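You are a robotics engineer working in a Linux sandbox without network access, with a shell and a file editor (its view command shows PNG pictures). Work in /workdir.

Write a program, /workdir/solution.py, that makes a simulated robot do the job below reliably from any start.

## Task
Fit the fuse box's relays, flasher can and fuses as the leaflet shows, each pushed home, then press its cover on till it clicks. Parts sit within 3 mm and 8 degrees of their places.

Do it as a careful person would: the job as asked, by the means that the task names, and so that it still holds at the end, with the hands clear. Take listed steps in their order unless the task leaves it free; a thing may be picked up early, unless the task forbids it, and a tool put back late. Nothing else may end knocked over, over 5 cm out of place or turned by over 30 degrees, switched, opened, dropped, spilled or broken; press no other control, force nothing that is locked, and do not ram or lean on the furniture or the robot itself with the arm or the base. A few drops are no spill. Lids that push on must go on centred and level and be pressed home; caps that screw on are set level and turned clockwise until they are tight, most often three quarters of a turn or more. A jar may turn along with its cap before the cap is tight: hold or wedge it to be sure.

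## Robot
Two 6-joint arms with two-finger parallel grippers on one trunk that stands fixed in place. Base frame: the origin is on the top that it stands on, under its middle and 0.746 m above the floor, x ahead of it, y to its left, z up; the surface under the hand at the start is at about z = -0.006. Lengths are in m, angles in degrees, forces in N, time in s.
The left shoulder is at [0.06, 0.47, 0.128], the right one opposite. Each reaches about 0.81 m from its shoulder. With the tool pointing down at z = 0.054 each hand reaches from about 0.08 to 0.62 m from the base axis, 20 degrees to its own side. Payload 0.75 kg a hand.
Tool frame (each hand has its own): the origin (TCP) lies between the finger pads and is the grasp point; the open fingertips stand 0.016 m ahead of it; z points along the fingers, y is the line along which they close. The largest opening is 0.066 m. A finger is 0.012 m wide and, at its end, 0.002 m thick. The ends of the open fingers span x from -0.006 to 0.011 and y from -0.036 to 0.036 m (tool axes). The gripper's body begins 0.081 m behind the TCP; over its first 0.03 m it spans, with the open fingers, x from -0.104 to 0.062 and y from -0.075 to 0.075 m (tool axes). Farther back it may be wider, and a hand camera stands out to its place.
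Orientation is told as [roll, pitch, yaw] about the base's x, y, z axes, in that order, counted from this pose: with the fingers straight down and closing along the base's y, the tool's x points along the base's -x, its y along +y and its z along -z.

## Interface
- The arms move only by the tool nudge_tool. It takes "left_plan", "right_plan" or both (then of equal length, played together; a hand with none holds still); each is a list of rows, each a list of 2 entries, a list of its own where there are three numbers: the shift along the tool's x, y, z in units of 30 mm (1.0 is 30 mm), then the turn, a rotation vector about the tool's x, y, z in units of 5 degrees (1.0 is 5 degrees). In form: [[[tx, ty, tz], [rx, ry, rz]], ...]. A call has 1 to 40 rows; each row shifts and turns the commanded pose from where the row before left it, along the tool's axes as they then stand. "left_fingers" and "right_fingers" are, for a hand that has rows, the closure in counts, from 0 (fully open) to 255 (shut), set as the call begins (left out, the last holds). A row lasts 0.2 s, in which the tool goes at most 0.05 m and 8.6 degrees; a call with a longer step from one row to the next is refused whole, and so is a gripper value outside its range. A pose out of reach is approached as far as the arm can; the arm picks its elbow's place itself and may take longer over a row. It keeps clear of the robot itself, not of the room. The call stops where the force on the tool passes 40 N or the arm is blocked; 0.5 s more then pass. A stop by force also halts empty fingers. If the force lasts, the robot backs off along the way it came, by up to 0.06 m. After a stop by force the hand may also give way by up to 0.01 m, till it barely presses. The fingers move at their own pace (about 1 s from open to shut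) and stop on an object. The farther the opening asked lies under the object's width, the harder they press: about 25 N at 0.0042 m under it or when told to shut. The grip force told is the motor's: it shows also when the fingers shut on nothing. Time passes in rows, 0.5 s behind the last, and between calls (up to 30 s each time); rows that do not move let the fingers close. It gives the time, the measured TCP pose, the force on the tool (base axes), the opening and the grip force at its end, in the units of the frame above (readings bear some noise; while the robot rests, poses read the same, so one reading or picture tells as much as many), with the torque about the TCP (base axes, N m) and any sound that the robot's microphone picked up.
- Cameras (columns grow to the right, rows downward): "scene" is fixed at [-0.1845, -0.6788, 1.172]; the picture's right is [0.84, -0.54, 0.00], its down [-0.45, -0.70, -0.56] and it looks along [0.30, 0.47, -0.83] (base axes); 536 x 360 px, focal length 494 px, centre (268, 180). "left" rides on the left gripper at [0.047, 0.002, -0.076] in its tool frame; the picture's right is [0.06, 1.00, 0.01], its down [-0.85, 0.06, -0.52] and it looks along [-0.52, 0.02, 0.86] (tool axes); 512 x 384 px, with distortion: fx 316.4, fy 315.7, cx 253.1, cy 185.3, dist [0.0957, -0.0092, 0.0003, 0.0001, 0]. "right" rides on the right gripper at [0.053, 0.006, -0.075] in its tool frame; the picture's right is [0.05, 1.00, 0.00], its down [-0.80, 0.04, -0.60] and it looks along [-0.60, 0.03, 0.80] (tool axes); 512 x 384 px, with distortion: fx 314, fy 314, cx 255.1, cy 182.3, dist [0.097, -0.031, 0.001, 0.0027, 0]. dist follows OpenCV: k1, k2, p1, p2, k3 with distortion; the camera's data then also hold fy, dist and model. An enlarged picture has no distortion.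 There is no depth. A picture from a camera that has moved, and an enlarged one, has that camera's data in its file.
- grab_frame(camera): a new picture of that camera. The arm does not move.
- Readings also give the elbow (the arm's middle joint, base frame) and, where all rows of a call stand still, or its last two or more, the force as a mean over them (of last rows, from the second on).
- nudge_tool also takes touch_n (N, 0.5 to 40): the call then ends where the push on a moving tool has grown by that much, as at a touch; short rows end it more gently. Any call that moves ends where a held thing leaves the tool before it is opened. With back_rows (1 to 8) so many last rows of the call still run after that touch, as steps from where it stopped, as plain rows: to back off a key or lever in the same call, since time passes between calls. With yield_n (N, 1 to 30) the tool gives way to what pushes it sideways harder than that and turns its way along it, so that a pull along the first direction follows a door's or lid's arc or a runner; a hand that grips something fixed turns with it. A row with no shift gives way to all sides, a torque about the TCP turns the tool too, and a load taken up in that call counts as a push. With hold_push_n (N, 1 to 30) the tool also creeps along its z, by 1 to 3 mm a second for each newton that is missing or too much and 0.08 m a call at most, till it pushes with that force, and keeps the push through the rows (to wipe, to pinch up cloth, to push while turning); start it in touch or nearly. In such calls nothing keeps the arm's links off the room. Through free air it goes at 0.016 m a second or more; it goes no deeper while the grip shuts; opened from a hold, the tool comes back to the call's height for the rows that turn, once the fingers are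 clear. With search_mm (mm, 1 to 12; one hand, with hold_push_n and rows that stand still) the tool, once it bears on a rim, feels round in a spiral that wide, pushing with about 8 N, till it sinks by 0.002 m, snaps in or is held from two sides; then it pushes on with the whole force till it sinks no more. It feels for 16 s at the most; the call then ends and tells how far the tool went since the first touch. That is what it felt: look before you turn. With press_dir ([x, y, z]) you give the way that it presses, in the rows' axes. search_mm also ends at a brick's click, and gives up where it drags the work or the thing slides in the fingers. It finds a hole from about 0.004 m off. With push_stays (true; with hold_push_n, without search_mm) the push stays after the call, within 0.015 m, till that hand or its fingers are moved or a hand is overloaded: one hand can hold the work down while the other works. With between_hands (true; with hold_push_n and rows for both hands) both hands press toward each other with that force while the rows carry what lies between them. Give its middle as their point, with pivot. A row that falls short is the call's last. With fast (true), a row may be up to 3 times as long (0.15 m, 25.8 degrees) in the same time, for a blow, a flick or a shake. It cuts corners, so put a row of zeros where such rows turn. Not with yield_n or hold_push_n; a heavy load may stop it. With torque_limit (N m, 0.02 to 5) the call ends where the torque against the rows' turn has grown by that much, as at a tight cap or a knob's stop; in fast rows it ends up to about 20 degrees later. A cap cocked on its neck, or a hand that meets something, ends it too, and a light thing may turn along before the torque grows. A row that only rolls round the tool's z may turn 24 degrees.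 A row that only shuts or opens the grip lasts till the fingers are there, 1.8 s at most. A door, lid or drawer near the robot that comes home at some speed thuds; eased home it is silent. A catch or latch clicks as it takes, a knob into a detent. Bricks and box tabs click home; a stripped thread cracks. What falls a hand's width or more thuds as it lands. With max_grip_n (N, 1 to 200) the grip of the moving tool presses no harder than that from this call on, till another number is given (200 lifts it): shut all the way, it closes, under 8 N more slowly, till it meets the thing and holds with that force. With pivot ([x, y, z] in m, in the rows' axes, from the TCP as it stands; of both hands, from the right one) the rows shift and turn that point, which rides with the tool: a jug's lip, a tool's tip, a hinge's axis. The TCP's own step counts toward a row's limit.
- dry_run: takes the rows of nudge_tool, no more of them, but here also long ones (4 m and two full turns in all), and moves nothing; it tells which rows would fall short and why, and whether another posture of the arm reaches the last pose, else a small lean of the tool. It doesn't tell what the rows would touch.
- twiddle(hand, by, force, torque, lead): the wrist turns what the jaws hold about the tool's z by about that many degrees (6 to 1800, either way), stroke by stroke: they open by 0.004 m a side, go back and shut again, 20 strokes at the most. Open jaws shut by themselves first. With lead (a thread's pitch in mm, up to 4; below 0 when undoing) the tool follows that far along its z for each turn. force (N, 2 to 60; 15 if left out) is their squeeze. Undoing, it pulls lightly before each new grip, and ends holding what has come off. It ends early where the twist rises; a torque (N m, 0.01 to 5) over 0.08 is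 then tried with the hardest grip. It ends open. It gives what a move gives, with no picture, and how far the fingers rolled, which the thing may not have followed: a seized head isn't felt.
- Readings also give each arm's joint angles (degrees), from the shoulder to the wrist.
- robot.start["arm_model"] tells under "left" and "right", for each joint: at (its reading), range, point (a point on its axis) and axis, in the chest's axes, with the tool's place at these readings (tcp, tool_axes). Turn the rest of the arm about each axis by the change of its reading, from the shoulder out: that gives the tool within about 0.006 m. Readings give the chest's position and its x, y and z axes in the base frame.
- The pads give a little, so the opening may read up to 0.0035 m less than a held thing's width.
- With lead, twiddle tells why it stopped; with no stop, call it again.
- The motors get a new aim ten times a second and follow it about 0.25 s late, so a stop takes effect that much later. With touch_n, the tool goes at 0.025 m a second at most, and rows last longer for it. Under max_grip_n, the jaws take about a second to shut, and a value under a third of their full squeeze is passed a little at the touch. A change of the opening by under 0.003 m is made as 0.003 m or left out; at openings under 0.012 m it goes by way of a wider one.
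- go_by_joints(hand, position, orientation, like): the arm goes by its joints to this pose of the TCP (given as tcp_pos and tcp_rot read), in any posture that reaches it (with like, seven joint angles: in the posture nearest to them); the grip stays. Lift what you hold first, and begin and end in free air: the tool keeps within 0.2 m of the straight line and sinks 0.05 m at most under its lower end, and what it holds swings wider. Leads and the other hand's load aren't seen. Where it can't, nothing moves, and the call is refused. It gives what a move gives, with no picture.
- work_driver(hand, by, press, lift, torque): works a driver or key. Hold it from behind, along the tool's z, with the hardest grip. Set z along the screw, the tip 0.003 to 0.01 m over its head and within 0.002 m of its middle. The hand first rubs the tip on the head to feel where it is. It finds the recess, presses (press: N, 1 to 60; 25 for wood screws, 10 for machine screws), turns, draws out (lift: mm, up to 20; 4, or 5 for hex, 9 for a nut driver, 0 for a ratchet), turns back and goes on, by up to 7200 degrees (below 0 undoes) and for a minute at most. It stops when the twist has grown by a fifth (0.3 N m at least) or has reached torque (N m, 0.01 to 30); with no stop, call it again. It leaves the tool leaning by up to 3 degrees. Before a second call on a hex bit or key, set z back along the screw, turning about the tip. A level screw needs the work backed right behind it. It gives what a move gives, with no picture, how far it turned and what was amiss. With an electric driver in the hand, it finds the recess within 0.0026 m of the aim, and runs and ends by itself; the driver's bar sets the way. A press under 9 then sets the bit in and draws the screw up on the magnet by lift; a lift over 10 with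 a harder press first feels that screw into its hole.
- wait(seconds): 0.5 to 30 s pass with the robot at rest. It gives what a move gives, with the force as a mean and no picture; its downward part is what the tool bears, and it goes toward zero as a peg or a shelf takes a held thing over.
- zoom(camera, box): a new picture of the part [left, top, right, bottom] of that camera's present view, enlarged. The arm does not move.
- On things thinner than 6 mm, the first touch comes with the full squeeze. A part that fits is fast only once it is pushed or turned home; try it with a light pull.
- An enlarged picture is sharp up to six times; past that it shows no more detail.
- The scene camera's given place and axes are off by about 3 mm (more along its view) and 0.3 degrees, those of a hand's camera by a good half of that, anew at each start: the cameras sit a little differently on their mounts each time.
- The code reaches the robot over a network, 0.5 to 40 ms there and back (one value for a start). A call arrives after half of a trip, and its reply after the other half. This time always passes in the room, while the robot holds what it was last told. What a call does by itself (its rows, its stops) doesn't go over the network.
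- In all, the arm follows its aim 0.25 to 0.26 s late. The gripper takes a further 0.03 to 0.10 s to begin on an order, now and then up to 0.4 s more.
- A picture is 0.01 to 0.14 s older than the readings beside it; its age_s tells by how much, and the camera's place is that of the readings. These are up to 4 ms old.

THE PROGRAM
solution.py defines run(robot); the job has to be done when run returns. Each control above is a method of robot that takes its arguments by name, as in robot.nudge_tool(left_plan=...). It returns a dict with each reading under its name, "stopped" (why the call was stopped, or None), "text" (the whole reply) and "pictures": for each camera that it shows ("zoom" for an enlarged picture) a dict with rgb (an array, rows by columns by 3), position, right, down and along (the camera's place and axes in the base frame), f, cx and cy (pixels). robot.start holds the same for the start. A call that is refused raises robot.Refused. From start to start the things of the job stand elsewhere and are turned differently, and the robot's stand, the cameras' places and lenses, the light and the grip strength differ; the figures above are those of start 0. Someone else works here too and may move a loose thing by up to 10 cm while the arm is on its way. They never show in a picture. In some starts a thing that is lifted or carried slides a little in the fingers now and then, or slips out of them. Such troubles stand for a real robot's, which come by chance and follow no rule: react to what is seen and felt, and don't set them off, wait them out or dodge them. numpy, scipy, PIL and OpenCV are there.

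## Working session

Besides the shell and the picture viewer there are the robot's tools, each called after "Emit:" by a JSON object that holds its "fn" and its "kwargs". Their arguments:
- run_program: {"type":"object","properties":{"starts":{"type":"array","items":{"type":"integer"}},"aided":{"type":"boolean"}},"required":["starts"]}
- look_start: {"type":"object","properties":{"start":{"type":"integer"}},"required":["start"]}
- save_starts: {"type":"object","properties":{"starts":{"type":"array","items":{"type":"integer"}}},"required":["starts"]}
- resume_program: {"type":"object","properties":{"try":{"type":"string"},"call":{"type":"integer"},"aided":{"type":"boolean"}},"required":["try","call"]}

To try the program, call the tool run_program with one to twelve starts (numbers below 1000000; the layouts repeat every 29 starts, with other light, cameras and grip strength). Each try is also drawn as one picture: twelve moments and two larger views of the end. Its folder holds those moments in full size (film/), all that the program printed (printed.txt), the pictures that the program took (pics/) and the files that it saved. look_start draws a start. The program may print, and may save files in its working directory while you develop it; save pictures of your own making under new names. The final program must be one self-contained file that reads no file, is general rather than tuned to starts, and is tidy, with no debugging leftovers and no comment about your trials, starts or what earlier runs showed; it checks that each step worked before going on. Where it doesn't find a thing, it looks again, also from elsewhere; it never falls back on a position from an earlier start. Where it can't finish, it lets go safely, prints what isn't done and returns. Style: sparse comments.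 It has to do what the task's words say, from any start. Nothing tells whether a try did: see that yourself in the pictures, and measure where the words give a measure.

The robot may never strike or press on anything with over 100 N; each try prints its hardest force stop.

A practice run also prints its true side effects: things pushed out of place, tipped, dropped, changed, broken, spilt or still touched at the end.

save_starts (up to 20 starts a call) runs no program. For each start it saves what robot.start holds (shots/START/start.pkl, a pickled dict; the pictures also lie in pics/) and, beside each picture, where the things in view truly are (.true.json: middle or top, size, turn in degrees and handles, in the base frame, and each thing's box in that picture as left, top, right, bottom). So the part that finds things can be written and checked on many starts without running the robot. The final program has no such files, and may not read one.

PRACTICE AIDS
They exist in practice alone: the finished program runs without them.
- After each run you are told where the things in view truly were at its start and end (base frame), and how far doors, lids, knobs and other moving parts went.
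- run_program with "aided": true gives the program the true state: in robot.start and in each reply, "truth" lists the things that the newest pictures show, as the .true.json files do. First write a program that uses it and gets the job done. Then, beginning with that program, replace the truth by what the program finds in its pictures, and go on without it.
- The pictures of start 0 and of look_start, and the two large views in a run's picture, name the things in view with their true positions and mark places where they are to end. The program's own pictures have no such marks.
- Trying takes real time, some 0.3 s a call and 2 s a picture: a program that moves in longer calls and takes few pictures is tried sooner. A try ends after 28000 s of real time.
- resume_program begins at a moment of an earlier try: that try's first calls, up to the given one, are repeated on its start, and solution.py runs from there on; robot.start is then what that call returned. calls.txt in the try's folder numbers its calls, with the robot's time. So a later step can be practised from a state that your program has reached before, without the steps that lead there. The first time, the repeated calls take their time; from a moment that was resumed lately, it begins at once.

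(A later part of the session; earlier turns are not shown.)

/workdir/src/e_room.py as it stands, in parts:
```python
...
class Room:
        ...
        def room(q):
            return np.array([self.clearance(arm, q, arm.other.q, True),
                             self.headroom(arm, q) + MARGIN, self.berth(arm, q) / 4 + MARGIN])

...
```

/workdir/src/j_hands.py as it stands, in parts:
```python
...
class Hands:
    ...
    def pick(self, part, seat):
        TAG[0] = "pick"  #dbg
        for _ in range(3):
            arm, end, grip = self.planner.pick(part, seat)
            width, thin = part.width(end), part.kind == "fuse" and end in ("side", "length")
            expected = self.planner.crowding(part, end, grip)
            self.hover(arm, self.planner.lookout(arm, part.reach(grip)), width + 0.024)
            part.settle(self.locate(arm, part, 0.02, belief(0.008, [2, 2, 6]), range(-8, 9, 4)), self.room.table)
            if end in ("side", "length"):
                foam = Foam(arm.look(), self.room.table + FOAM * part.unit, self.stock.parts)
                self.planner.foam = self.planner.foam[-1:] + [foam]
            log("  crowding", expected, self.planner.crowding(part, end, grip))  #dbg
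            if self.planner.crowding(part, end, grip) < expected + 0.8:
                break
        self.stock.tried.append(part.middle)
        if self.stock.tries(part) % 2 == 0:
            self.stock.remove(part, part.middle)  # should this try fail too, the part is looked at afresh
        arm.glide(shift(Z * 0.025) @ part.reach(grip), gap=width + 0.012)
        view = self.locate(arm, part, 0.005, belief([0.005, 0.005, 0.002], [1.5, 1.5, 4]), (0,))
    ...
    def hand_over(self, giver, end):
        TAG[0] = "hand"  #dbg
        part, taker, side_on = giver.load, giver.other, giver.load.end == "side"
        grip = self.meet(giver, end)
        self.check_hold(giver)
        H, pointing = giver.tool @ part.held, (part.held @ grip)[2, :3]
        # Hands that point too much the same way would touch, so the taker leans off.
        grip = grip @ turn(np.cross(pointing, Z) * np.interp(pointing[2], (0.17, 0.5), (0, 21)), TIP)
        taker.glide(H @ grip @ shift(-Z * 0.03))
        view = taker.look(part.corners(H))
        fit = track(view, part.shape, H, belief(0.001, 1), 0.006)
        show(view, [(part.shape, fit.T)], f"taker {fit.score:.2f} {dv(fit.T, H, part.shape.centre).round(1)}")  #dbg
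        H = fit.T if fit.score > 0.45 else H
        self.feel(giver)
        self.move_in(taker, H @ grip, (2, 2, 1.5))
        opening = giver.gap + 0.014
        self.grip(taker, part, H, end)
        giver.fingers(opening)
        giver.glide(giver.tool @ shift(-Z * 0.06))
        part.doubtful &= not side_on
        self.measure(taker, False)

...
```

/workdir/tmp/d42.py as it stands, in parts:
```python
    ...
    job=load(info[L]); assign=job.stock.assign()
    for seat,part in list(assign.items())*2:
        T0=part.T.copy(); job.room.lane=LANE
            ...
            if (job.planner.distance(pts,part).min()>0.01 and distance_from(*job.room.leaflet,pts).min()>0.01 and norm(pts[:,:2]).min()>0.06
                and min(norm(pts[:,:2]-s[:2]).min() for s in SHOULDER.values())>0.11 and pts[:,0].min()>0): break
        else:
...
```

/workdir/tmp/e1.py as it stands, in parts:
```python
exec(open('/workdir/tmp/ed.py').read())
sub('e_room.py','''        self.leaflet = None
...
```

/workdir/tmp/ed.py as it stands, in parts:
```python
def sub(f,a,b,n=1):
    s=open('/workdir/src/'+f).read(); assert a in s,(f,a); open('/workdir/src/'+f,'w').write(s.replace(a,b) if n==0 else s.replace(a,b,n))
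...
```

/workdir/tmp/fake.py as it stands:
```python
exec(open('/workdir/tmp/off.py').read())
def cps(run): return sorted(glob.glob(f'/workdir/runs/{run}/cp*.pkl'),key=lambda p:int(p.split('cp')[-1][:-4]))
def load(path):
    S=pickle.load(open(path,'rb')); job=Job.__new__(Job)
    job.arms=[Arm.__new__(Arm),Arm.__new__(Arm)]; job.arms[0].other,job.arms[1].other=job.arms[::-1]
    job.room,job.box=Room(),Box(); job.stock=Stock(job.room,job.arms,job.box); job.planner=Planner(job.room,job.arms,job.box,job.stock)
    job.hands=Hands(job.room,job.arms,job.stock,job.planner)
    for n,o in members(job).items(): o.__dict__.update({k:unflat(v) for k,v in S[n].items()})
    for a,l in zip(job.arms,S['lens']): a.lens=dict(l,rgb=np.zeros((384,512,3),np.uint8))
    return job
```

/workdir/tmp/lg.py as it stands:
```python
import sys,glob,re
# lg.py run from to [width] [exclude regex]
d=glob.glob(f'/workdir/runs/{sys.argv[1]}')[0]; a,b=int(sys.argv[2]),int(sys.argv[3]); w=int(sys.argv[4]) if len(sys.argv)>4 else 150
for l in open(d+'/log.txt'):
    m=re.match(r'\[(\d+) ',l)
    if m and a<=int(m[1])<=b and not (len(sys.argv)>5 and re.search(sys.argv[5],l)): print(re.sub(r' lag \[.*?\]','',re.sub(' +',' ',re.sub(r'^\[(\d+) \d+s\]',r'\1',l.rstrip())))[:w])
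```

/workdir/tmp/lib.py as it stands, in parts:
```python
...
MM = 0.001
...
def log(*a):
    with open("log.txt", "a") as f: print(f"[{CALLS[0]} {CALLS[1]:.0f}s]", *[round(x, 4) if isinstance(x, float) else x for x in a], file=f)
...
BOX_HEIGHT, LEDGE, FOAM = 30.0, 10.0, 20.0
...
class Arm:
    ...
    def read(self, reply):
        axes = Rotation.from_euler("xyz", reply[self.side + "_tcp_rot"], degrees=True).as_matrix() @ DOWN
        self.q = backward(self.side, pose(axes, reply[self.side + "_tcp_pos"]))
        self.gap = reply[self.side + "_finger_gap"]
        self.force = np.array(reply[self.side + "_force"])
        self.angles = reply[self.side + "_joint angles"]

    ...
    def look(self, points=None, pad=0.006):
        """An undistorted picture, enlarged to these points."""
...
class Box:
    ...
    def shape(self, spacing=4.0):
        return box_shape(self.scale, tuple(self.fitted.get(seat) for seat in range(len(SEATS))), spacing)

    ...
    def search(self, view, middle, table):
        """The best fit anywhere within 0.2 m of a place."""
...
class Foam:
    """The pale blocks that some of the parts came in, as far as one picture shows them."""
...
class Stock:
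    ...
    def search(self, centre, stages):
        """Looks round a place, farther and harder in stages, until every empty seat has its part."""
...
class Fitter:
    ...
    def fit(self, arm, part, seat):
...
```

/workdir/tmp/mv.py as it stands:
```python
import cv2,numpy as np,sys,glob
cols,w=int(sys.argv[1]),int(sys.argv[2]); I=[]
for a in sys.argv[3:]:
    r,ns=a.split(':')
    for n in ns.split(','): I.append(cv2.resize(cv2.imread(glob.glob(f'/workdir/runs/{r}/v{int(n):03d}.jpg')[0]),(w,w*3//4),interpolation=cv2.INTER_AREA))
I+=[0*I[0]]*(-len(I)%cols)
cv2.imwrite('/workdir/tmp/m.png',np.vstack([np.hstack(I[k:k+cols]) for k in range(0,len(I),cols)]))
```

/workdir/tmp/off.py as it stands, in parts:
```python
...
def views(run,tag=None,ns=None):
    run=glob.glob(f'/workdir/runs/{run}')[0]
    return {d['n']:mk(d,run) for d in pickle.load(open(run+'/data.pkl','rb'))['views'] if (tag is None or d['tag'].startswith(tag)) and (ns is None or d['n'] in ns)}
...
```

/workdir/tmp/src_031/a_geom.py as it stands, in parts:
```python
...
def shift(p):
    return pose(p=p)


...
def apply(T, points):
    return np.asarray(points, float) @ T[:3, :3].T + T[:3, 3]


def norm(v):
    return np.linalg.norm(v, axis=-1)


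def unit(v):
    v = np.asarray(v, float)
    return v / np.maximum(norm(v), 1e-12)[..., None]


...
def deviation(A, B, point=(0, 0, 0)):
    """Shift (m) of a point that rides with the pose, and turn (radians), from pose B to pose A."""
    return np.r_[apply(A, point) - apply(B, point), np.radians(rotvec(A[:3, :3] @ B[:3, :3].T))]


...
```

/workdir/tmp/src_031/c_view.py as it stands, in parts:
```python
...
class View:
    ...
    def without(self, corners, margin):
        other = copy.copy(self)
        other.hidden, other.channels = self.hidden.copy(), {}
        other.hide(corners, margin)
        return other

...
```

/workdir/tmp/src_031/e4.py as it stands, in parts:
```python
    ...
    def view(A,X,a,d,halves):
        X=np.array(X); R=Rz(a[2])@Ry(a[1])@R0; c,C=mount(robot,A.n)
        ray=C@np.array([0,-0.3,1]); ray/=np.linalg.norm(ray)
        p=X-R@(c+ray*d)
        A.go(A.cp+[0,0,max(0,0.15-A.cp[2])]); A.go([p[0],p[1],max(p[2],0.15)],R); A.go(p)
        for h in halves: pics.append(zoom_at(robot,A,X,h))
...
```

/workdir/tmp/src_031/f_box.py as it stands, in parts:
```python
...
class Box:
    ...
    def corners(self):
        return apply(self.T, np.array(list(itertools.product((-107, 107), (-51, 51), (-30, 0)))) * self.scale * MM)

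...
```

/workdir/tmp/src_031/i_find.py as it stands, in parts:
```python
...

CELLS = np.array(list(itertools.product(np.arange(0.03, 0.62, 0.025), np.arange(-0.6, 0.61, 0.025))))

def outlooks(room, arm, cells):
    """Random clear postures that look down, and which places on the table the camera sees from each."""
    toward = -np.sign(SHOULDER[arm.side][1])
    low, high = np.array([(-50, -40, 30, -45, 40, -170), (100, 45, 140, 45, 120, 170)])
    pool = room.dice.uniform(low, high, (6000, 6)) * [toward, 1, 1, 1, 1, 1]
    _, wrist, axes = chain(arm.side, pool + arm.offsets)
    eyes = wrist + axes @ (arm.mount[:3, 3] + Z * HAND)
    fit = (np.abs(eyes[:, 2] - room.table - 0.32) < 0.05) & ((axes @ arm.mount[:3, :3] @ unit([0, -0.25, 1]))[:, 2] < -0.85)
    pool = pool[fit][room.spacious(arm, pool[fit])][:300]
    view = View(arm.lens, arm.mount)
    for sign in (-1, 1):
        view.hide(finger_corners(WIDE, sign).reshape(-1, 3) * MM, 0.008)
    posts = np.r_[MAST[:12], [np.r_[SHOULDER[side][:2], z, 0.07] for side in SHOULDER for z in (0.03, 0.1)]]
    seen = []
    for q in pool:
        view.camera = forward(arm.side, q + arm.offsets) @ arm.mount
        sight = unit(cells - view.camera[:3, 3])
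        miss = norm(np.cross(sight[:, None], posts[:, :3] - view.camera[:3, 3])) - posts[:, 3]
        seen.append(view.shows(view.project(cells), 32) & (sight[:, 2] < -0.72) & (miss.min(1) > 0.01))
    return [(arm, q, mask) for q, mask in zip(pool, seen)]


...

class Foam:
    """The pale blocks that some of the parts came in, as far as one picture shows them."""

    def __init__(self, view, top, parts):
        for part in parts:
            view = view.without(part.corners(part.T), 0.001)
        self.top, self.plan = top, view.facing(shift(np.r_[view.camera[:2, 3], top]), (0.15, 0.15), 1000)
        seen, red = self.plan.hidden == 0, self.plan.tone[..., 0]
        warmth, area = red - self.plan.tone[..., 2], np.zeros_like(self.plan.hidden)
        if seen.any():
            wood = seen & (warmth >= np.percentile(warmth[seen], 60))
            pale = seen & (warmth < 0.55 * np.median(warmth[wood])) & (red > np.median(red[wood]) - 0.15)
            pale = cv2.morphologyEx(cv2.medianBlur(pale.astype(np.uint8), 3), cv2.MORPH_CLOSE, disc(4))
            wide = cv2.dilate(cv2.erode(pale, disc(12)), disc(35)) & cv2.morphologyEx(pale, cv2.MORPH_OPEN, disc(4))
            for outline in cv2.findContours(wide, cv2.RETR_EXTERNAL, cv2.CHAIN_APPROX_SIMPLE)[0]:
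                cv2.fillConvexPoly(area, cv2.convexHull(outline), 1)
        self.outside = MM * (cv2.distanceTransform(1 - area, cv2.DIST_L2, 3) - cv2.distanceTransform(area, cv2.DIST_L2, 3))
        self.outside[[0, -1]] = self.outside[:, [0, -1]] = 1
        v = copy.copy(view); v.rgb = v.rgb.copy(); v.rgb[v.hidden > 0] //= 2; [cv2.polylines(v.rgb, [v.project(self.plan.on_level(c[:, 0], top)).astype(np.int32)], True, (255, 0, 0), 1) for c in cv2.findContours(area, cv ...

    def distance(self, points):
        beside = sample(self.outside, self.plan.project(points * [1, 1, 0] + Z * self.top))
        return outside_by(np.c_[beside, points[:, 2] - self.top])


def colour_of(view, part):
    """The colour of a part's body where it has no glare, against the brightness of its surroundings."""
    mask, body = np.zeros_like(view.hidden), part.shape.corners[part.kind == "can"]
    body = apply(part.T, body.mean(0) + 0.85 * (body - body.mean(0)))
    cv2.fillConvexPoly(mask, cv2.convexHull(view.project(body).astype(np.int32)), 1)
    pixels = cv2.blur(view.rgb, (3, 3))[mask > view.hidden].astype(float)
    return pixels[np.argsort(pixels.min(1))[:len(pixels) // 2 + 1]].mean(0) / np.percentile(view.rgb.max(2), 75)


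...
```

```bash
cd /workdir && grep STOPPED runs/035_start345/log.txt | cut -c1-330; n=$(grep "STOPPED" runs/035_start345/log.txt | head -1 | sed 's/\[\([0-9]*\) .*/\1/'); python tmp/lg.py 035_start345 $((n-10)) $((n+16)) 170 'xxxx' | head -30
```

```text
[389 500s] STOPPED left stopped in row 4 (left hand): the force on the tool passed its limit at 41 N (the readings are from after the stop); the commanded pose is now the measured one [-1.5  1.1  5.7] [-64.51   7.36 122.96   8.14  30.28 135.31] [-64.88   9.66 123.57   7.37  30.42 135.34]
[424 548s] STOPPED left stopped in row 4 (left hand): the held thing left the tool; the commanded pose is now the measured one [-0.9  2.3  0.1] [-72.8   -1.52 118.14   0.54  55.09 127.42] [-52.32  12.93 102.01 -40.23  38.4  -67.93]
380 === SEAT 5 fuse checkpoint 380
380 plan left side 3.6258 0.1567 [ 0.97 -0.09 0.21] [-0.21 0. 0.98] [235.12 129.43 1.72] {('l', 'head'): (0.0, None), ('r', 'head'): (0.9, None)}
382 v143 382 pre 0.86 0.89 [-0. -0.5 -1.3 -0.7 -0. -0.3] -1.2
383 v144 383 foam 0
383 crowding 0.1567 0.0754
385 v145 385 pre 0.83 0.85 [-0.3 0.2 -0.5 -0.4 0.5 0.3] -0.7
387 in left err [ 5.92 -10.56 20.94 -2.61 -1.62 -0.65] F [-5.5 8.6 33. ] gap 0.037
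389 STOPPED left stopped in row 4 (left hand): the force on the tool passed its limit at 41 N (the readings are from after the stop); the commanded pose is now the measur
389 SETBACK stopped in row 4 (left hand): the force on the tool passed its limit at 41 N (the readings are from after the stop)
393 === SEAT 5 fuse checkpoint 393
393 plan left side 3.736 0.0318 [ 0.97 -0.09 0.21] [ 0.21 0. -0.98] [234.87 129.16 1.06] {('l', 'head'): (0.0, None), ('r', 'head'): (0.9, None)}
396 v146 396 pre 0.54 0.51 [ 1.5 -11.7 -1.9 -0.3 0.5 15.4] -2.8
397 v147 397 foam 8324
397 crowding 0.0318 9.1119
397 plan left length 6.7743 0.0 [1. 0. 0.] [ 0. -1. 0.] [235.13 118.76 1.97] {('l', 'head'): (0.0, None), ('r', 'head'): (0.9, None)}
399 v148 399 pre 0.76 0.66 [-0.2 0.8 -1.9 3.4 -2.5 0.8] -2.2
400 v149 400 foam 7733
400 crowding 0.0 0.0
402 v150 402 pre 0.81 0.90 [ 0.5 1.5 -2.8 0.6 0.9 0. ] -2.8
404 in left err [ 0.81 0.85 2.91 0.12 0.15 -0.45] F [-1.1 4.4 11.5] gap 0.0423
405 grip length 0.0319 0.0326
```

```bash
cd /workdir && python tmp/mv.py 3 440 035_start344:84,85,86 035_start345:144,147,146
```

```text
(no output)
```

View /workdir/tmp/m.png

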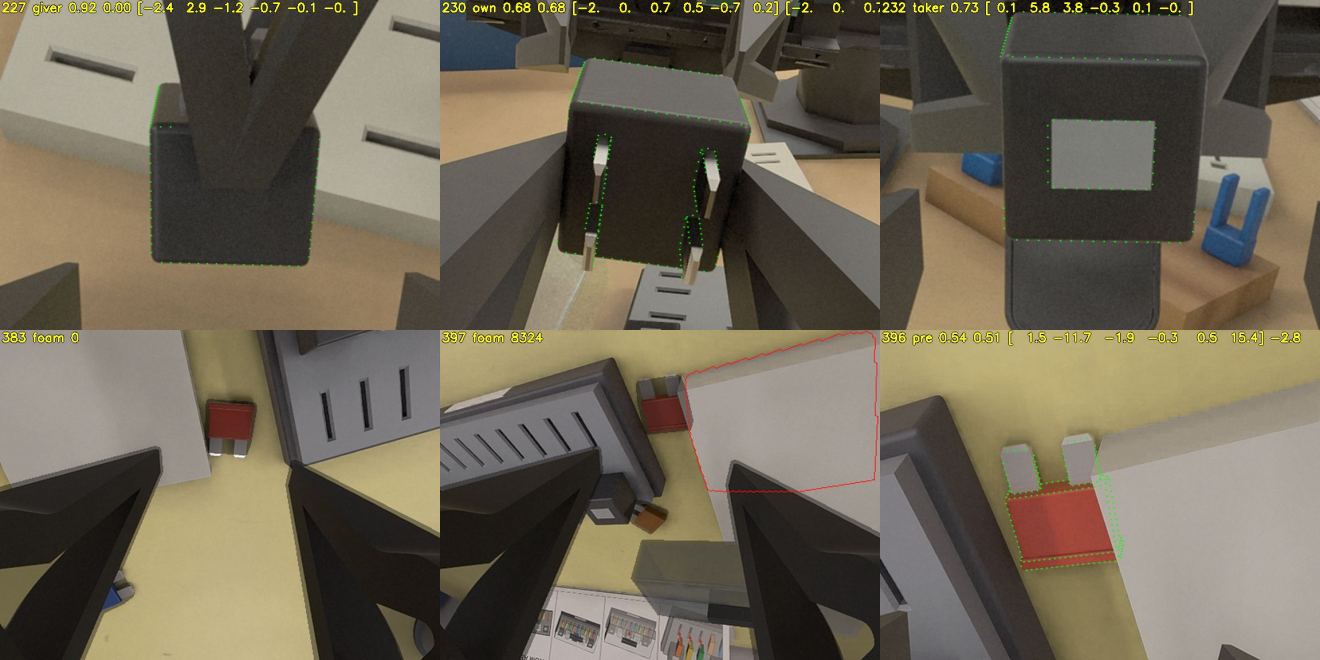

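View /workdir/runs/035_start353/film.png

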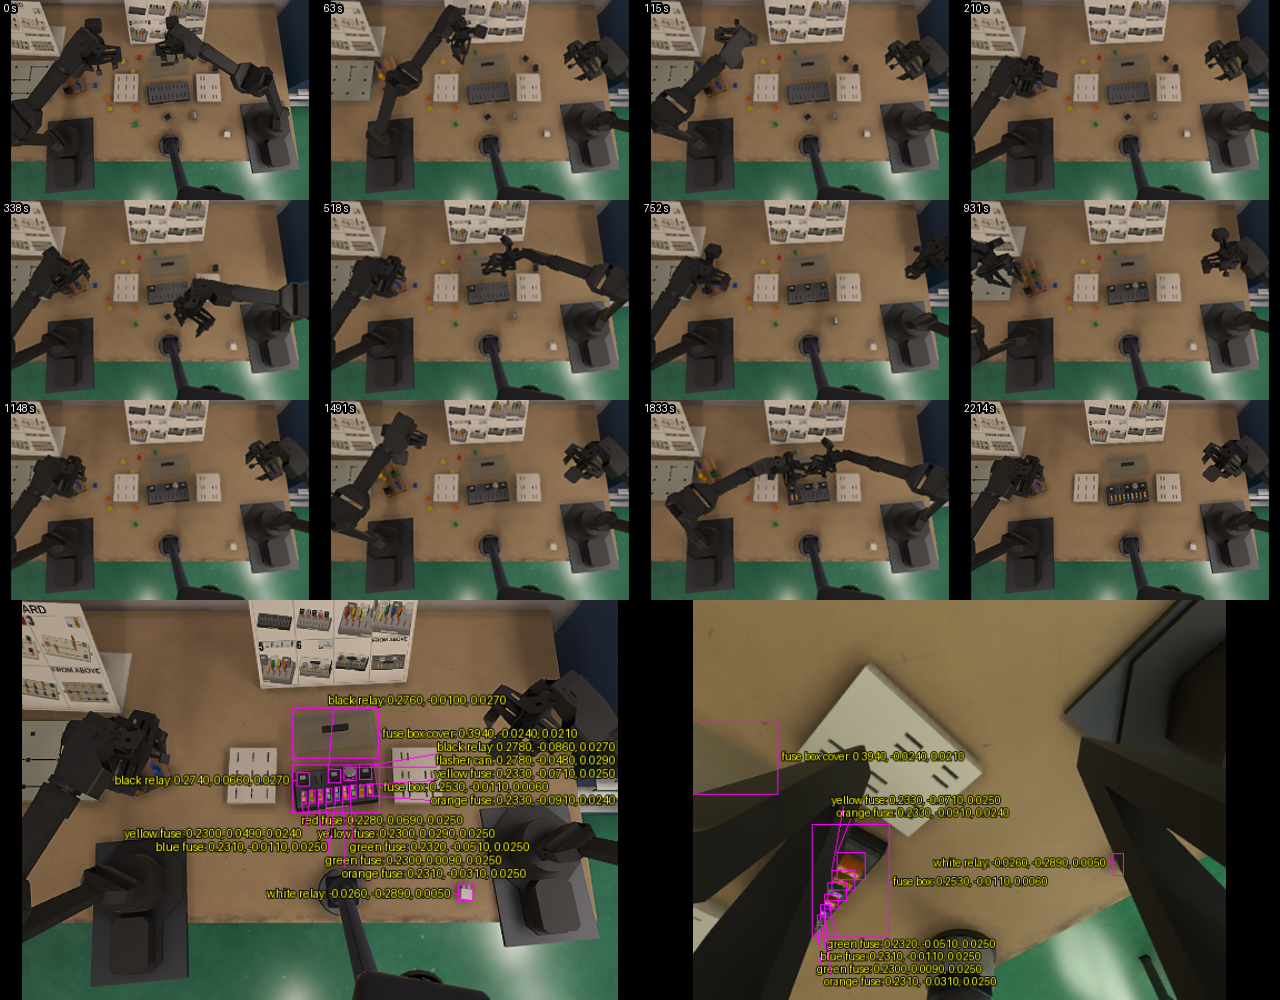

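```bash
cd /workdir && grep -v "#dbg" src/g_part.py | sed -n 1,150p; grep -n "def keep_view" -A14 src/*.py build.py | cut -c1-200 | head -24; grep -n "CELLS" src/*.py | grep -v i_find | cut -c1-160
```

```text
# ---------------------------------------------------------------- parts

def grasp(point, approach, closing):
    """The tool pose with the fingertips at a point."""
    return pose(np.c_[np.cross(closing, approach), closing, approach], point) @ shift(-TIP)


class Part:
    """T is its pose where it lies. In a hand, held is its pose in the tool frame and end is where it is held from."""

    def __init__(self, kind, scale):
        self.kind, self.unit, self.shape = kind, scale * MM, part_shape(kind, scale)
        self.colour = self.T = self.held = self.end = self.imprint = None
        self.across = Y if kind == "cover" else X
        self.score, self.doubtful = 0, False

    @property
    def middle(self):
        return apply(self.T, self.shape.centre)

    @property
    def foot(self):
        return apply(self.T, self.shape.hull)[:, 2].min()

    def blocks(self):
        return [bounds(self.T, corners) for corners in (self.shape.corners if self.kind == "cover" else [self.shape.hull])]

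    def bulk(self, T):
        frame, half = bounds(T, self.shape.hull)
        return apply(frame, half * list(itertools.product((-1, -0.5, 0, 0.5, 1), (-1, 1), (-1, 1))))

    def closing(self, end):
        return {"side": np.cross(Z, self.across), "length": Z}.get(end, self.across)

    def width(self, end):
        if end == "length":
            return self.unit * (HEIGHT[self.kind] + BLADE)
        flat = self.kind == "fuse" and abs(self.closing(end)[0]) > 0.7
        return self.unit * (14 if self.kind == "cover" else 6.8 if flat else 28)

    def corners(self, T):
        return apply(T, self.shape.hull)

    def grasps(self, end):
        """Tool poses in the part's frame that hold it from its 'head', its 'foot', its 'side' or by its 'length'."""
        height = HEIGHT[self.kind]
        if end == "head":
            ways = [(Z * (height - (13 if self.kind == "cover" else 11)), -Z)]
        elif end == "foot":
            ways = [(Z * (height - 16), Z)]
        else:
            middle, depth = {"fuse": (9.5, 4.6), "relay": (12.5, 4), "can": (16, 4)}[self.kind]
            point = Z * middle if end == "side" else Z * (height - BLADE) / 2 + np.cross(Z, self.across) * 3
            ways = [(point + way * depth, way) for way in (-self.across, self.across)]
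        return [grasp(point * self.unit, way, sign * self.closing(end)) for point, way in ways for sign in (1, -1)]

    def reach(self, grip):
        """The tool pose for a grip on the part where it lies, going no deeper than to brush the table."""
        T = self.T @ grip
        lowest = apply(T, np.r_[finger_corners(0.03, 1)[0], finger_corners(0.03, -1)[0]] * MM)[:, 2].min()
        return shift(Z * max(self.foot - 0.3 * MM - lowest, 0)) @ T

    def upper_end(self):
        """The end that faces up where it lies; this settles across which faces a hand takes it over."""
        up = self.T[2, :3]
        if abs(up[2]) > 0.7:
            return "head" if up[2] > 0 else "foot"
        self.across = rot(Z * (heading(up) if self.kind == "can" else 90 * round(heading(up) / 90))) @ X
        return "side"

    def resting(self, R, place):
        """The pose with these axes on a level surface, with the middle over a place on it."""
        return pose(R, place - Z * ((self.shape.hull - self.shape.centre) @ R[2]).min()) @ shift(-self.shape.centre)

    def attitudes(self, effort):
        """Ways in which the part may lie: the usual one, all level ones, or any."""
        if effort > 1:
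            return Rotation.random(1200, random_state=0).as_matrix()
        lying = rot(Y * {"fuse": 87, "relay": 90, "can": 92}[self.kind])
        ways = [(lying, 360), (lying @ rot(Z * 90), 360), (np.eye(3), 180), (rot(X * 180), 180)][:4 if effort else 1]
        return [rot(Z * yaw) @ R for R, period in ways for yaw in range(0, period, 8)]

    def settle(self, view, table):
        """A picture tells distance poorly: a part that is seen near the table's level is moved onto it, along the sight."""
        sight = self.middle - view.camera[:3, 3]
        if self.foot < table + 0.006:
            self.T = shift(sight * (table - self.foot) / sight[2]) @ self.T

    def convincing(self, fit, leeway=0.0):
        """Whether a fit has found the outline, and also such blades and label as should show."""
        tags = [tag for tag in (LABEL, BLADES)[:1 + (fit.T[2, 2] < 0.9)] if (fit.tags == tag).sum() >= 10]
        return fit.score > (0.58 if tags else 0.66) - leeway and all(fit.share([tag]) > 0.42 - 2 * leeway for tag in tags)

    def head_in(self, view, spare=(0, 0)):
        """The print on a held fuse's head, without the glare, from a picture in the tool frame."""
        head = view.facing(self.held @ shift(Z * HEIGHT["fuse"] * self.unit), np.add((3, 10.5), spare) * MM, 8000)
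        tone = blur(head.tone, 1.5)
        tone = np.dstack([tone.mean(2), np.ptp(tone, axis=2)])
        tone -= blur(tone, 5)
        return tone / np.sqrt(blur(tone * tone, 10) + 1e-4)

    def find_blades(self, view, fit):
        """The can's outline doesn't tell how it is rolled, so its blades are tried all round."""
        fits = [refine(view, self.shape, fit.T @ turn(Z * roll), belief(0.0003, [0.5, 0.5, 8], fit.T), 0.001, rounds=2)
                for roll in range(-84, 91, 12) if self.kind == "can"]
        best = max([fit] + fits, key=lambda other: other.share([BLADES]))
        return best if best.share([BLADES]) > max(0.35, fit.share([BLADES]) + 0.05) else fit


src/dev.py:7:def keep_view(arm, view, picture):
src/dev.py-8-    view.number = CALLS[0]
src/dev.py-9-    VIEWS.append(dict(n=CALLS[0], tag=TAG[0], side=arm.side, k=len(VIEWS) + 1, f=picture["f"], cx=picture["cx"], cy=picture["cy"], camera=view.camera, hidden=cv2.imencode(".png", view.hid
src/dev.py-10-def show(view, items, text="", marks=()):
src/dev.py-11-    k = 1.5
src/dev.py-12-    im = cv2.resize(view.rgb[..., ::-1].copy(), None, fx=k, fy=k, interpolation=cv2.INTER_CUBIC)
src/dev.py-13-    im = (255 * (im / 255.) ** 0.7).astype(np.uint8)
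src/dev.py-14-    for (shape, T), col in zip(items, [(0, 255, 0), (0, 0, 255), (255, 255, 0), (255, 0, 255)] * 9):
src/dev.py-15-        uv = view.outline(shape, T)[2]
src/dev.py-16-        for u in (uv[view.shows(uv)] + 0.5) * k - 0.5:
src/dev.py-17-            cv2.circle(im, tuple(np.round(u * 16).astype(int).tolist()), 14, col, -1, cv2.LINE_AA, 4)
src/dev.py-18-    for m in marks: cv2.circle(im, tuple((view.project(m) * k).astype(int).tolist()), 14, (255, 0, 255), 1)
src/dev.py-19-    text = f"{getattr(view, 'number', '')} {text}"
src/dev.py-20-    cv2.putText(im, text, (3, 20), 0, 0.7, (0, 0, 0), 4); cv2.putText(im, text, (3, 20), 0, 0.7, (0, 255, 255), 2)
src/dev.py-21-    SHOWN[0] += 1; cv2.imwrite(f"v{SHOWN[0]:03d}.jpg", im, [1, 80]); log(f"v{SHOWN[0]:03d}", text)
src/j_hands.py:121:        spots = np.insert(CELLS[self.stock.bare], 2, self.room.table, axis=1)
src/t6.py:15:    for A in survey(room,arms,CELLS):
```

```bash
cd /workdir && cat > tmp/d43.py <<'E'
import glob,re,numpy as np
np.set_printoptions(precision=1,suppress=True,linewidth=170)
rows=[]
for d in sorted(glob.glob('/workdir/runs/0[23]?_start*')):
    if int(d.split('/')[-1][:3])<26: continue
    try: L=open(d+'/log.txt').read().splitlines()
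    except: continue
    kind=None;prev=None;t=None;pre=[]
    R=[]
    for l in L:
        m=re.search(r'=== SEAT \d+ (\w+)',l)
        if m: kind=m[1]
        m=re.search(r' pre \S+ \S+ \[.*\] (\S+)',l)
        if m and abs(float(m[1]))<8: pre.append(float(m[1]))
        m=re.search(r'taker (\S+) \[([^\]]*)\]',l)
        if m: t=np.array(m[2].split(),float)
        m=re.search(r' in (left|right) err \[([^\]]*)\]',l)
        if m: side=m[1]; err=np.array(m[2].split(),float)
        m=re.search(r'grip (\w+) (\S+) (\S+)',l)
        if m:
            if t is not None and prev=='foot' and m[1]=='head':
                s=1 if side=='right' else -1
                R.append((kind,t[1]*s,err[1]*s,(float(m[2])-float(m[3]))*1000))
            if float(m[2])-float(m[3])<0.003: prev=m[1]
            t=None
    rows+=[(d.split('/')[-1],np.median(pre))+r for r in R]
A=np.array([r[3:] for r in rows]); P=np.array([r[1] for r in rows])
print(len(rows)); print('depth corr',np.percentile(A[:,0],[0,1,10,50,90,99,100])); print('gap',np.percentile(A[:,2],[0,1,10,50,90,99,100])); print(np.corrcoef(P,A[:,0])[0,1], np.percentile(P,[0,10,50,90,100]))
for r in rows:
    if r[5]>0.6 or r[3]+r[4]>4.6: print(r[0],round(r[1],1),r[2],np.array(r[3:]))
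E
python tmp/d43.py | head -50
```

```text
242
depth corr [-2.4 -2.1 -1.1  0.6  1.7  5.4  5.8]
gap [-1.6 -1.5 -1.4 -1.1  1.1  3.2  3.4]
-0.27500486059573553 [-3.5 -2.2 -1.5 -0.8 -0.5]
026_start219 -0.8 fuse [ 1.7 -0.8  0.9]
026_start219 -0.8 fuse [1.8 0.1 0.9]
026_start219 -0.8 fuse [1.7 0.4 0.9]
026_start219 -0.8 fuse [ 1.8 -0.5  0.9]
026_start220 -0.8 fuse [1.  0.3 1.1]
026_start220 -0.8 fuse [ 0.8 -0.9  1.1]
026_start220 -0.8 fuse [2.2 0.7 1.1]
026_start220 -0.8 fuse [ 1.6 -1.2  1.1]
026_start220 -0.8 fuse [ 0.3 -0.5  1.1]
026_start221 -0.6 fuse [1.5 0.9 1.1]
026_start222 -0.6 fuse [ 1.1 -0.5  0.8]
026_start225 -0.9 fuse [-1.2 -0.7  1. ]
026_start226 -1.1 fuse [ 0.7 -0.2  0.8]
026_start227 -0.9 fuse [-0.7 -0.6  1. ]
026_start227 -0.9 fuse [-1. -1.  1.]
027_start240 -2.6 fuse [0.2 0.  0.9]
027_start242 -1.5 fuse [ 0.6 -0.8  0.9]
027_start249 -1.8 fuse [ 0.8 -0.2  1.1]
027_start249 -1.8 fuse [0.1 0.3 1.1]
027_start249 -1.8 fuse [0.8 0.9 1.1]
027_start249 -1.8 fuse [ 0.6 -0.8  1.1]
027_start249 -1.8 fuse [0.1 0.8 1.1]
027_start249 -1.8 fuse [ 0.8 -0.5  1.1]
027_start249 -1.8 fuse [ 0.2 -0.9  1.1]
027_start249 -1.8 fuse [ 1.8 -0.6  1.1]
027_start255 -1.7 fuse [ 0.6 -0.7  0.9]
028_start244 -1.2 fuse [ 1.4 -0.7  0.8]
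028_start244 -1.2 fuse [ 0.  -0.8  0.8]
028_start244 -1.2 fuse [ 0.6 -0.5  0.8]
028_start244 -1.2 fuse [-1.7  1.3  0.8]
028_start244 -1.2 fuse [-0.3  0.1  0.8]
028_start248 -1.0 fuse [ 1.3 -0.6  0.9]
028_start248 -1.0 fuse [-0.2  0.4  0.9]
028_start248 -1.0 fuse [0.6 0.2 0.9]
028_start248 -1.0 fuse [ 0.8 -0.   0.9]
028_start249 -1.4 fuse [0.8 0.1 1.1]
028_start249 -1.4 fuse [ 1.3 -0.6  1.1]
028_start249 -1.4 fuse [2.2 0.1 1.1]
028_start249 -1.4 fuse [ 1.8 -1.4  1.1]
028_start251 -1.0 fuse [0.7 0.7 0.9]
028_start253 -0.8 fuse [0.9 0.4 0.9]
028_start258 -0.9 fuse [-1.2  1.   1.1]
028_start260 -0.4 fuse [-0.2 -0.2  0.8]
028_start278 -2.2 fuse [ 1.6 -1.2  1.1]
028_start278 -2.2 fuse [0.4 0.8 1.1]
028_start278 -2.2 fuse [2.  1.  1.1]
```

```bash
cd /workdir && grep -l "Foam(" tmp/d*.py; cat tmp/off.py | head -30; sed -n 9p src/dev.py | cut -c200-600; cat $(grep -l "Foam(" tmp/d*.py | tail -1) | head -40
```

```text
exec(open('/workdir/tmp/lib.py').read()); exec(open('/workdir/tmp/dbg.py').read())
@functools.lru_cache
def zooms(run): return sorted(glob.glob(run+'/pics/*_zoom.png'),key=lambda p:int(p.split('/')[-1].split('_')[0]))
def mk(d,run):
    rgb=cv2.imdecode(d['jpg'],1) if 'jpg' in d else cv2.imread(zooms(run)[d['k']-1])[...,::-1]
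    v=View(dict(rgb=rgb,f=d['f'],cx=d['cx'],cy=d['cy']),d['camera'])
    v.hidden=np.unpackbits(d['hidden']).reshape(v.hidden.shape) if 'jpg' in d else cv2.imdecode(d['hidden'],0); v.d=d; v.number=d['n']; return v
def views(run,tag=None,ns=None):
    run=glob.glob(f'/workdir/runs/{run}')[0]
    return {d['n']:mk(d,run) for d in pickle.load(open(run+'/data.pkl','rb'))['views'] if (tag is None or d['tag'].startswith(tag)) and (ns is None or d['n'] in ns)}
def log(*a): print(*a)
s_=open('/workdir/tmp/g2.py').read(); exec(s_[s_.index('def tune'):s_.index('def box(')])
l=arm.tool, other=arm.other.tool, gap=arm.gap, ogap=arm.other.gap, truth=LAST.get("truth")))
```

```bash
cd /workdir && cat > tmp/d44.py <<'E'
exec(open('/workdir/tmp/fake.py').read())
import os
# one picture with a large foam area per run, plus the failing one: tones of foam and wood
out=[]
for d in sorted(glob.glob('/workdir/runs/03[2345]_start*')):
    run=os.path.basename(d); L=open(d+'/log.txt').read()
    import re
    fs=[(int(a),int(b)) for a,b in re.findall(r'v\d+ (\d+) foam (\d+)',L)]
    n,area=max(fs,key=lambda x:x[1]); ns=[n]+([383] if run=='035_start345' else [])
    job=load(cps(run)[0]); top=job.room.table+FOAM*job.box.scale*MM
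    for n,v in views(run,ns=ns).items():
        F=Foam(v,top,[]); p=F.plan; seen=p.hidden==0; red=p.tone[...,0]; w=red-p.tone[...,2]
        wood=seen&(w>=np.percentile(w[seen],60)); m=seen&(w<0.55*np.median(w[wood]))
        inside=seen&(F.outside<-0.004)
        q=np.percentile(red[m]-np.median(red[wood]),[25,50,75,90]).round(2) if m.any() else None
        print(run,n,area,'wood w %.2f'%np.median(w[wood]), 'foam w/ww %.2f dred %.2f'%(np.median(w[inside])/np.median(w[wood]),np.median(red[inside])-np.median(red[wood])) if inside.any() else q)
E
python tmp/d44.py | awk '{printf "%s | ", substr($0,10); if(NR%2==0) print ""}'
```

```text
foam 10964 | 302 259 10964 wood w 0.48 foam w/ww 0.47 dred 0.17 | 
foam 6196 | 305 664 6199 wood w 0.34 foam w/ww 0.06 dred 0.11 | 
foam 9858 | 310 519 9861 wood w 0.69 foam w/ww 0.29 dred 0.03 | 
foam 5736 | 311 318 5736 wood w 0.33 foam w/ww 0.24 dred 0.08 | 
foam 10045 | 312 302 10041 wood w 0.70 foam w/ww 0.35 dred 0.05 | 
foam 7057 | 313 153 7057 wood w 0.60 foam w/ww 0.44 dred 0.20 | 
foam 10129 | 314 314 10121 wood w 0.38 foam w/ww 0.32 dred 0.26 | 
foam 12508 | 315 501 10401 wood w 0.54 foam w/ww 0.16 dred 0.07 | 
foam 9148 | 316 961 9146 wood w 0.88 foam w/ww 0.24 dred 0.26 | 
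foam 10074 | 317 407 10075 wood w 0.59 foam w/ww 0.39 dred 0.13 | 
foam 6688 | 318 252 6689 wood w 0.66 foam w/ww 0.24 dred 0.03 | 
foam 5848 | 319 789 5883 wood w 0.49 foam w/ww 0.29 dred -0.12 | 
foam 10242 | 320 381 10179 wood w 0.52 foam w/ww 0.42 dred 0.28 | 
foam 11852 | 321 335 11858 wood w 0.38 foam w/ww 0.14 dred 0.12 | 
foam 3842 | 322 366 3842 wood w 0.65 foam w/ww 0.14 dred 0.17 | 
foam 14319 | 323 281 14268 wood w 0.70 foam w/ww 0.23 dred 0.08 | 
foam 9772 | 324 692 9765 wood w 0.42 foam w/ww 0.43 dred 0.01 | 
foam 9138 | 325 529 9113 wood w 0.74 foam w/ww 0.24 dred 0.04 | 
foam 7875 | 326 578 7870 wood w 0.51 foam w/ww 0.41 dred 0.11 | 
foam 7837 | 327 456 7837 wood w 0.49 foam w/ww 0.37 dred 0.22 | 
foam 11803 | 328 192 11808 wood w 0.54 foam w/ww 0.31 dred 0.08 | 
foam 10297 | 329 355 10257 wood w 0.42 foam w/ww 0.21 dred 0.09 | 
foam 8335 | 330 452 8337 wood w 0.62 foam w/ww 0.42 dred 0.01 | 
foam 11046 | 331 475 11026 wood w 0.35 foam w/ww 0.25 dred 0.08 | 
oam 6790 | 332 80 6790 wood w 1.12 foam w/ww 0.32 dred 0.19 | 
foam 6847 | 333 375 6846 wood w 0.79 foam w/ww 0.25 dred 0.10 | 
foam 6996 | 334 333 6996 wood w 0.47 foam w/ww 0.51 dred 0.27 | 
foam 8479 | 335 517 8478 wood w 0.56 foam w/ww 0.13 dred 0.17 | 
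foam 7586 | 336 701 7586 wood w 0.57 foam w/ww 0.44 dred 0.05 | 
foam 6031 | 337 414 6031 wood w 0.43 foam w/ww 0.20 dred -0.04 | 
foam 6998 | 338 145 6302 wood w 0.44 foam w/ww 0.37 dred 0.15 | 
foam 8890 | 339 657 8890 wood w 0.60 foam w/ww 0.33 dred 0.07 | 
foam 8266 | 340 157 8266 wood w 0.52 foam w/ww 0.39 dred 0.14 | 
foam 6858 | 341 273 6858 wood w 0.68 foam w/ww 0.22 dred -0.03 | 
foam 8325 | 342 716 8325 wood w 0.62 foam w/ww 0.29 dred -0.06 | 
foam 7365 | 333 384 7338 wood w 0.79 foam w/ww 0.25 dred 0.09 | 
foam 10614 | 343 617 10621 wood w 0.65 foam w/ww 0.37 dred 0.18 | 
foam 14009 | 344 601 10787 wood w 0.48 foam w/ww 0.25 dred 0.12 | 
foam 0 | 345 383 8324 wood w 0.49 [-0.54 -0.29 -0.19 -0.16] | 
foam 8665 | 345 397 8324 wood w 0.50 foam w/ww 0.22 dred 0.19 | 
foam 13955 | 346 747 9840 wood w 0.70 foam w/ww 0.12 dred 0.02 | 
foam 6314 | 347 238 6314 wood w 0.32 foam w/ww 0.26 dred 0.14 | 
foam 7037 | 348 492 7037 wood w 0.66 foam w/ww 0.43 dred -0.06 | 
foam 5253 | 349 197 5089 wood w 0.59 foam w/ww 0.21 dred -0.13 | 
foam 10142 | 350 343 10142 wood w 0.64 foam w/ww 0.26 dred -0.02 | 
foam 4259 | 351 616 4259 wood w 0.44 foam w/ww 0.32 dred -0.08 | 
foam 13351 | 352 378 12966 wood w 0.50 foam w/ww 0.30 dred 0.04 | 
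 foam 9707 | 353 1633 9707 wood w 0.44 foam w/ww 0.35 dred 0.22 | 
```

```bash
cd /workdir && grep -n "def corners" -A4 src/f_box.py; grep -n "def blocks" -A10 src/f_box.py; grep -n "def without" -A8 src/c_view.py; cat > tmp/d45.py <<'E'
exec(open('/workdir/tmp/fake.py').read())
import os,re
def show(*a,**k): pass
src=open('/workdir/src/i_find.py').read(); s=src[src.index('class Foam'):src.index('def colour_of')]
exec(s.replace('class Foam','class Foam2').replace('- 0.15)','- 0.32)').replace('< 0.55','< 0.6'))
tiles=[];n_=0
for d in sorted(glob.glob('/workdir/runs/03[2345]_start*')):
    run=os.path.basename(d); L=open(d+'/log.txt').read()
    ns=[int(a) for a in re.findall(r'v\d+ (\d+) foam \d+',L)]
    C=cps(run); num=[int(c.split('cp')[-1][:-4]) for c in C]
    for n,v in views(run,ns=ns).items():
        job=load([c for c,k in zip(C,num) if k<=n][-1]); top=job.room.table+FOAM*job.box.scale*MM
        F=Foam(v,top,job.stock.parts); G=Foam2(v.without(job.box.corners(),0.001),top,job.stock.parts); n_+=1
        a,b=F.outside<0,G.outside<0
        if (a^b).sum()>1500:
            im=F.plan.rgb[...,::-1].copy()
            for m,c in ((a,(0,0,255)),(b,(0,255,0))): cv2.drawContours(im,cv2.findContours(m.astype('u1'),0,1)[0],-1,c,1)
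            cv2.putText(im,f"{run[-3:]} {n}",(2,14),0,0.5,(0,255,255),1); tiles.append(((a^b).sum(),cv2.resize(im,(200,200),interpolation=cv2.INTER_AREA)))
print(n_,len(tiles)); tiles=[t for _,t in sorted(tiles,key=lambda t:-t[0])][:35]
while len(tiles)%7: tiles.append(tiles[0]*0)
cv2.imwrite('/workdir/tmp/m.png',np.vstack([np.hstack(tiles[i:i+7]) for i in range(0,len(tiles),7)]))
E
python tmp/d45.py | tail -3
```

```text
19:    def corners(self):
20-        return apply(self.T, np.array(list(itertools.product((-107, 107), (-51, 51), (-30, 0)))) * self.scale * MM)
21-
22-    def blocks(self):
23-        return [bounds(self.T, corners) for corners in self.shape().corners]
22:    def blocks(self):
23-        return [bounds(self.T, corners) for corners in self.shape().corners]
24-
25-    def search(self, view, middle, table):
26-        """The best fit anywhere within 0.2 m of a place."""
27-        deck = shift(np.r_[middle[:2], table + BOX_HEIGHT * self.scale * MM])
28-        coarse, fine = self.shape(9), self.shape()
29-        plan = view.facing(deck, (0.3, 0.3), 900)
30-        poses = [shift(Z * dz) @ deck @ turn(Z * yaw) for yaw in range(0, 360, 4) for dz in (-0.012, 0.012)]
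31-        guesses = [T for _, T, _ in slide(plan, coarse, poses, 0.2, 0.003, 6)]
32-        return max((refine(view, fine, T @ turn(Z * flip), belief(0.03, 5), 0.006, rounds=7)
32:    def without(self, corners, margin):
33-        other = copy.copy(self)
34-        other.hidden, other.channels = self.hidden.copy(), {}
35-        other.hide(corners, margin)
36-        return other
37-
38-    def facing(self, plane, half, pixels):
39-        """The picture as if taken square on to a plane, of a patch about the plane's origin."""
40-        camera = pose(plane[:3, :3] @ np.diag([1.0, -1, -1]), self.camera[:3, 3])
710 47
```

View /workdir/tmp/m.png

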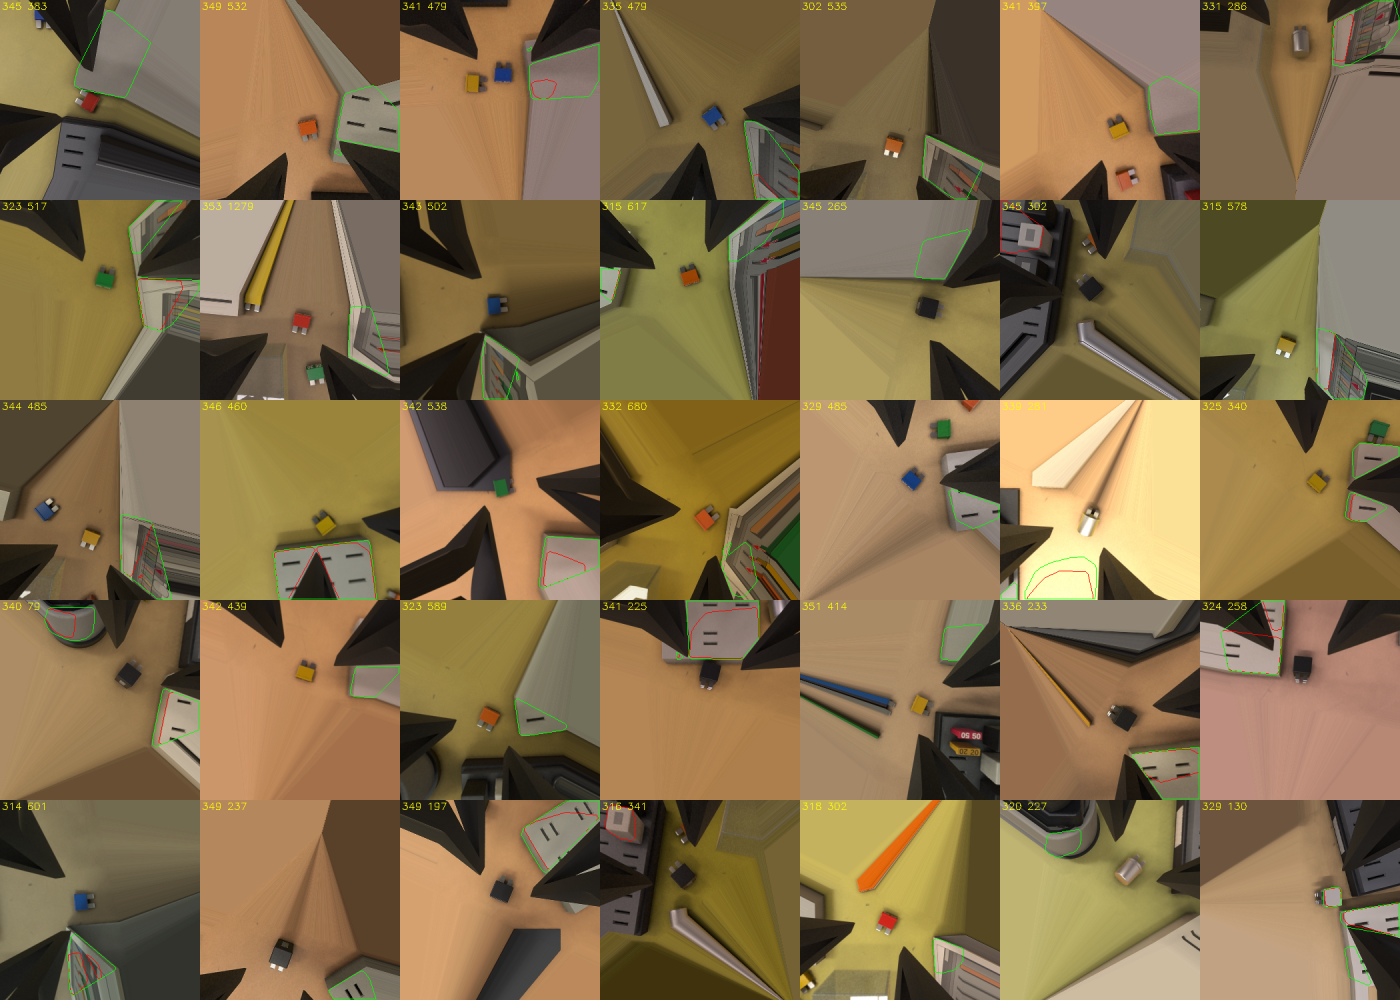

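```bash
cd /workdir && cat > tmp/e2.py <<'E'
exec(open('/workdir/tmp/ed.py').read())
sub('i_find.py','np.arange(0.03, 0.62, 0.025), np.arange(-0.6, 0.61, 0.025)','np.arange(-0.07, 0.64, 0.025), np.arange(-0.625, 0.63, 0.025)')
sub('i_find.py','(100, 45, 140, 45, 120, 170)','(120, 45, 140, 45, 120, 170)')
sub('i_find.py','(warmth < 0.55 * np.median(warmth[wood])) & (red > np.median(red[wood]) - 0.15)','(warmth < 0.6 * np.median(warmth[wood])) & (red > np.median(red[wood]) - 0.32)')
sub('j_hands.py','''                foam = Foam(arm.look(), self.room.table + FOAM * part.unit, self.stock.parts)
''','''                view = arm.look().without(self.stock.box.corners(), 0.001)
                foam = Foam(view, self.room.table + FOAM * part.unit, self.stock.parts)
''')
sub('j_hands.py','''        H = fit.T if fit.score > 0.45 else H
''','''        sight = unit(apply(H, part.shape.centre) - view.camera[:3, 3])
        farther = sight @ deviation(fit.T, H, part.shape.centre)[:3]
        H = shift(sight * (np.clip(farther, -0.003, 0.003) - farther)) @ fit.T if fit.score > 0.45 else H
''')
E
python tmp/e2.py && python build.py && grep -n "def deviation" -A4 src/a_geom.py && grep -n "def dv" src/dev.py | cut -c1-200 && grep -h "taker" runs/03[2345]_start*/log.txt | sed 's/.*taker \([0-9.]*\) \[\(.*\)\]/\1 \2/' | python -c "
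import sys,numpy as np
A=np.array([l.split() for l in sys.stdin],float); print(len(A),np.percentile(np.linalg.norm(A[:,1:4],axis=1),[50,90,97,99,100]))"
sed -i 's/and pts\[:,0\].min()>0)/and pts[:,0].min()>-0.1)/; s/for seat,part in list(assign.items())\*2:/for seat,part in [i for i in assign.items() if i[1].middle[0]<0.11 or i[1].middle[0]>0.46 or abs(i[1].middle[1])>0.35]*6:/' tmp/d42.py
(OMP_NUM_THREADS=1 timeout 560 python tmp/d42.py 2 > tmp/o0.txt 2>&1 &  OMP_NUM_THREADS=1 timeout 560 python tmp/d42.py 3 > tmp/o1.txt 2>&1; wait); cat tmp/o0.txt tmp/o1.txt | cut -c1-150 | head -50
```

```text
2239 lines
87:def deviation(A, B, point=(0, 0, 0)):
88-    """Shift (m) of a point that rides with the pose, and turn (radians), from pose B to pose A."""
89-    return np.r_[apply(A, point) - apply(B, point), np.radians(rotvec(A[:3, :3] @ B[:3, :3].T))]
90-
91-
59:def dv(A,B,p=(0,0,0)): return deviation(A,B,p)*np.repeat([1000,57.3],3)
747 [1.30766968 2.43598009 3.21452199 3.75665291 6.93469538]
6 fuse [0.49  0.332] cost 3.5 side lane 0.45
6 fuse [ 0.467 -0.032] cost 10.0 side lane 0.43
14 fuse [0.462 0.238] cost 3.6 side lane 0.45
14 fuse [0.478 0.261] cost 3.7 side lane 0.47
14 fuse [0.537 0.238] cost 3.7 side lane 0.45
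14 fuse [0.625 0.075] cost 9.6 length lane 0.43
14 fuse [0.516 0.253] cost 3.6 side lane 0.47
390 0 7
366 0 0
```

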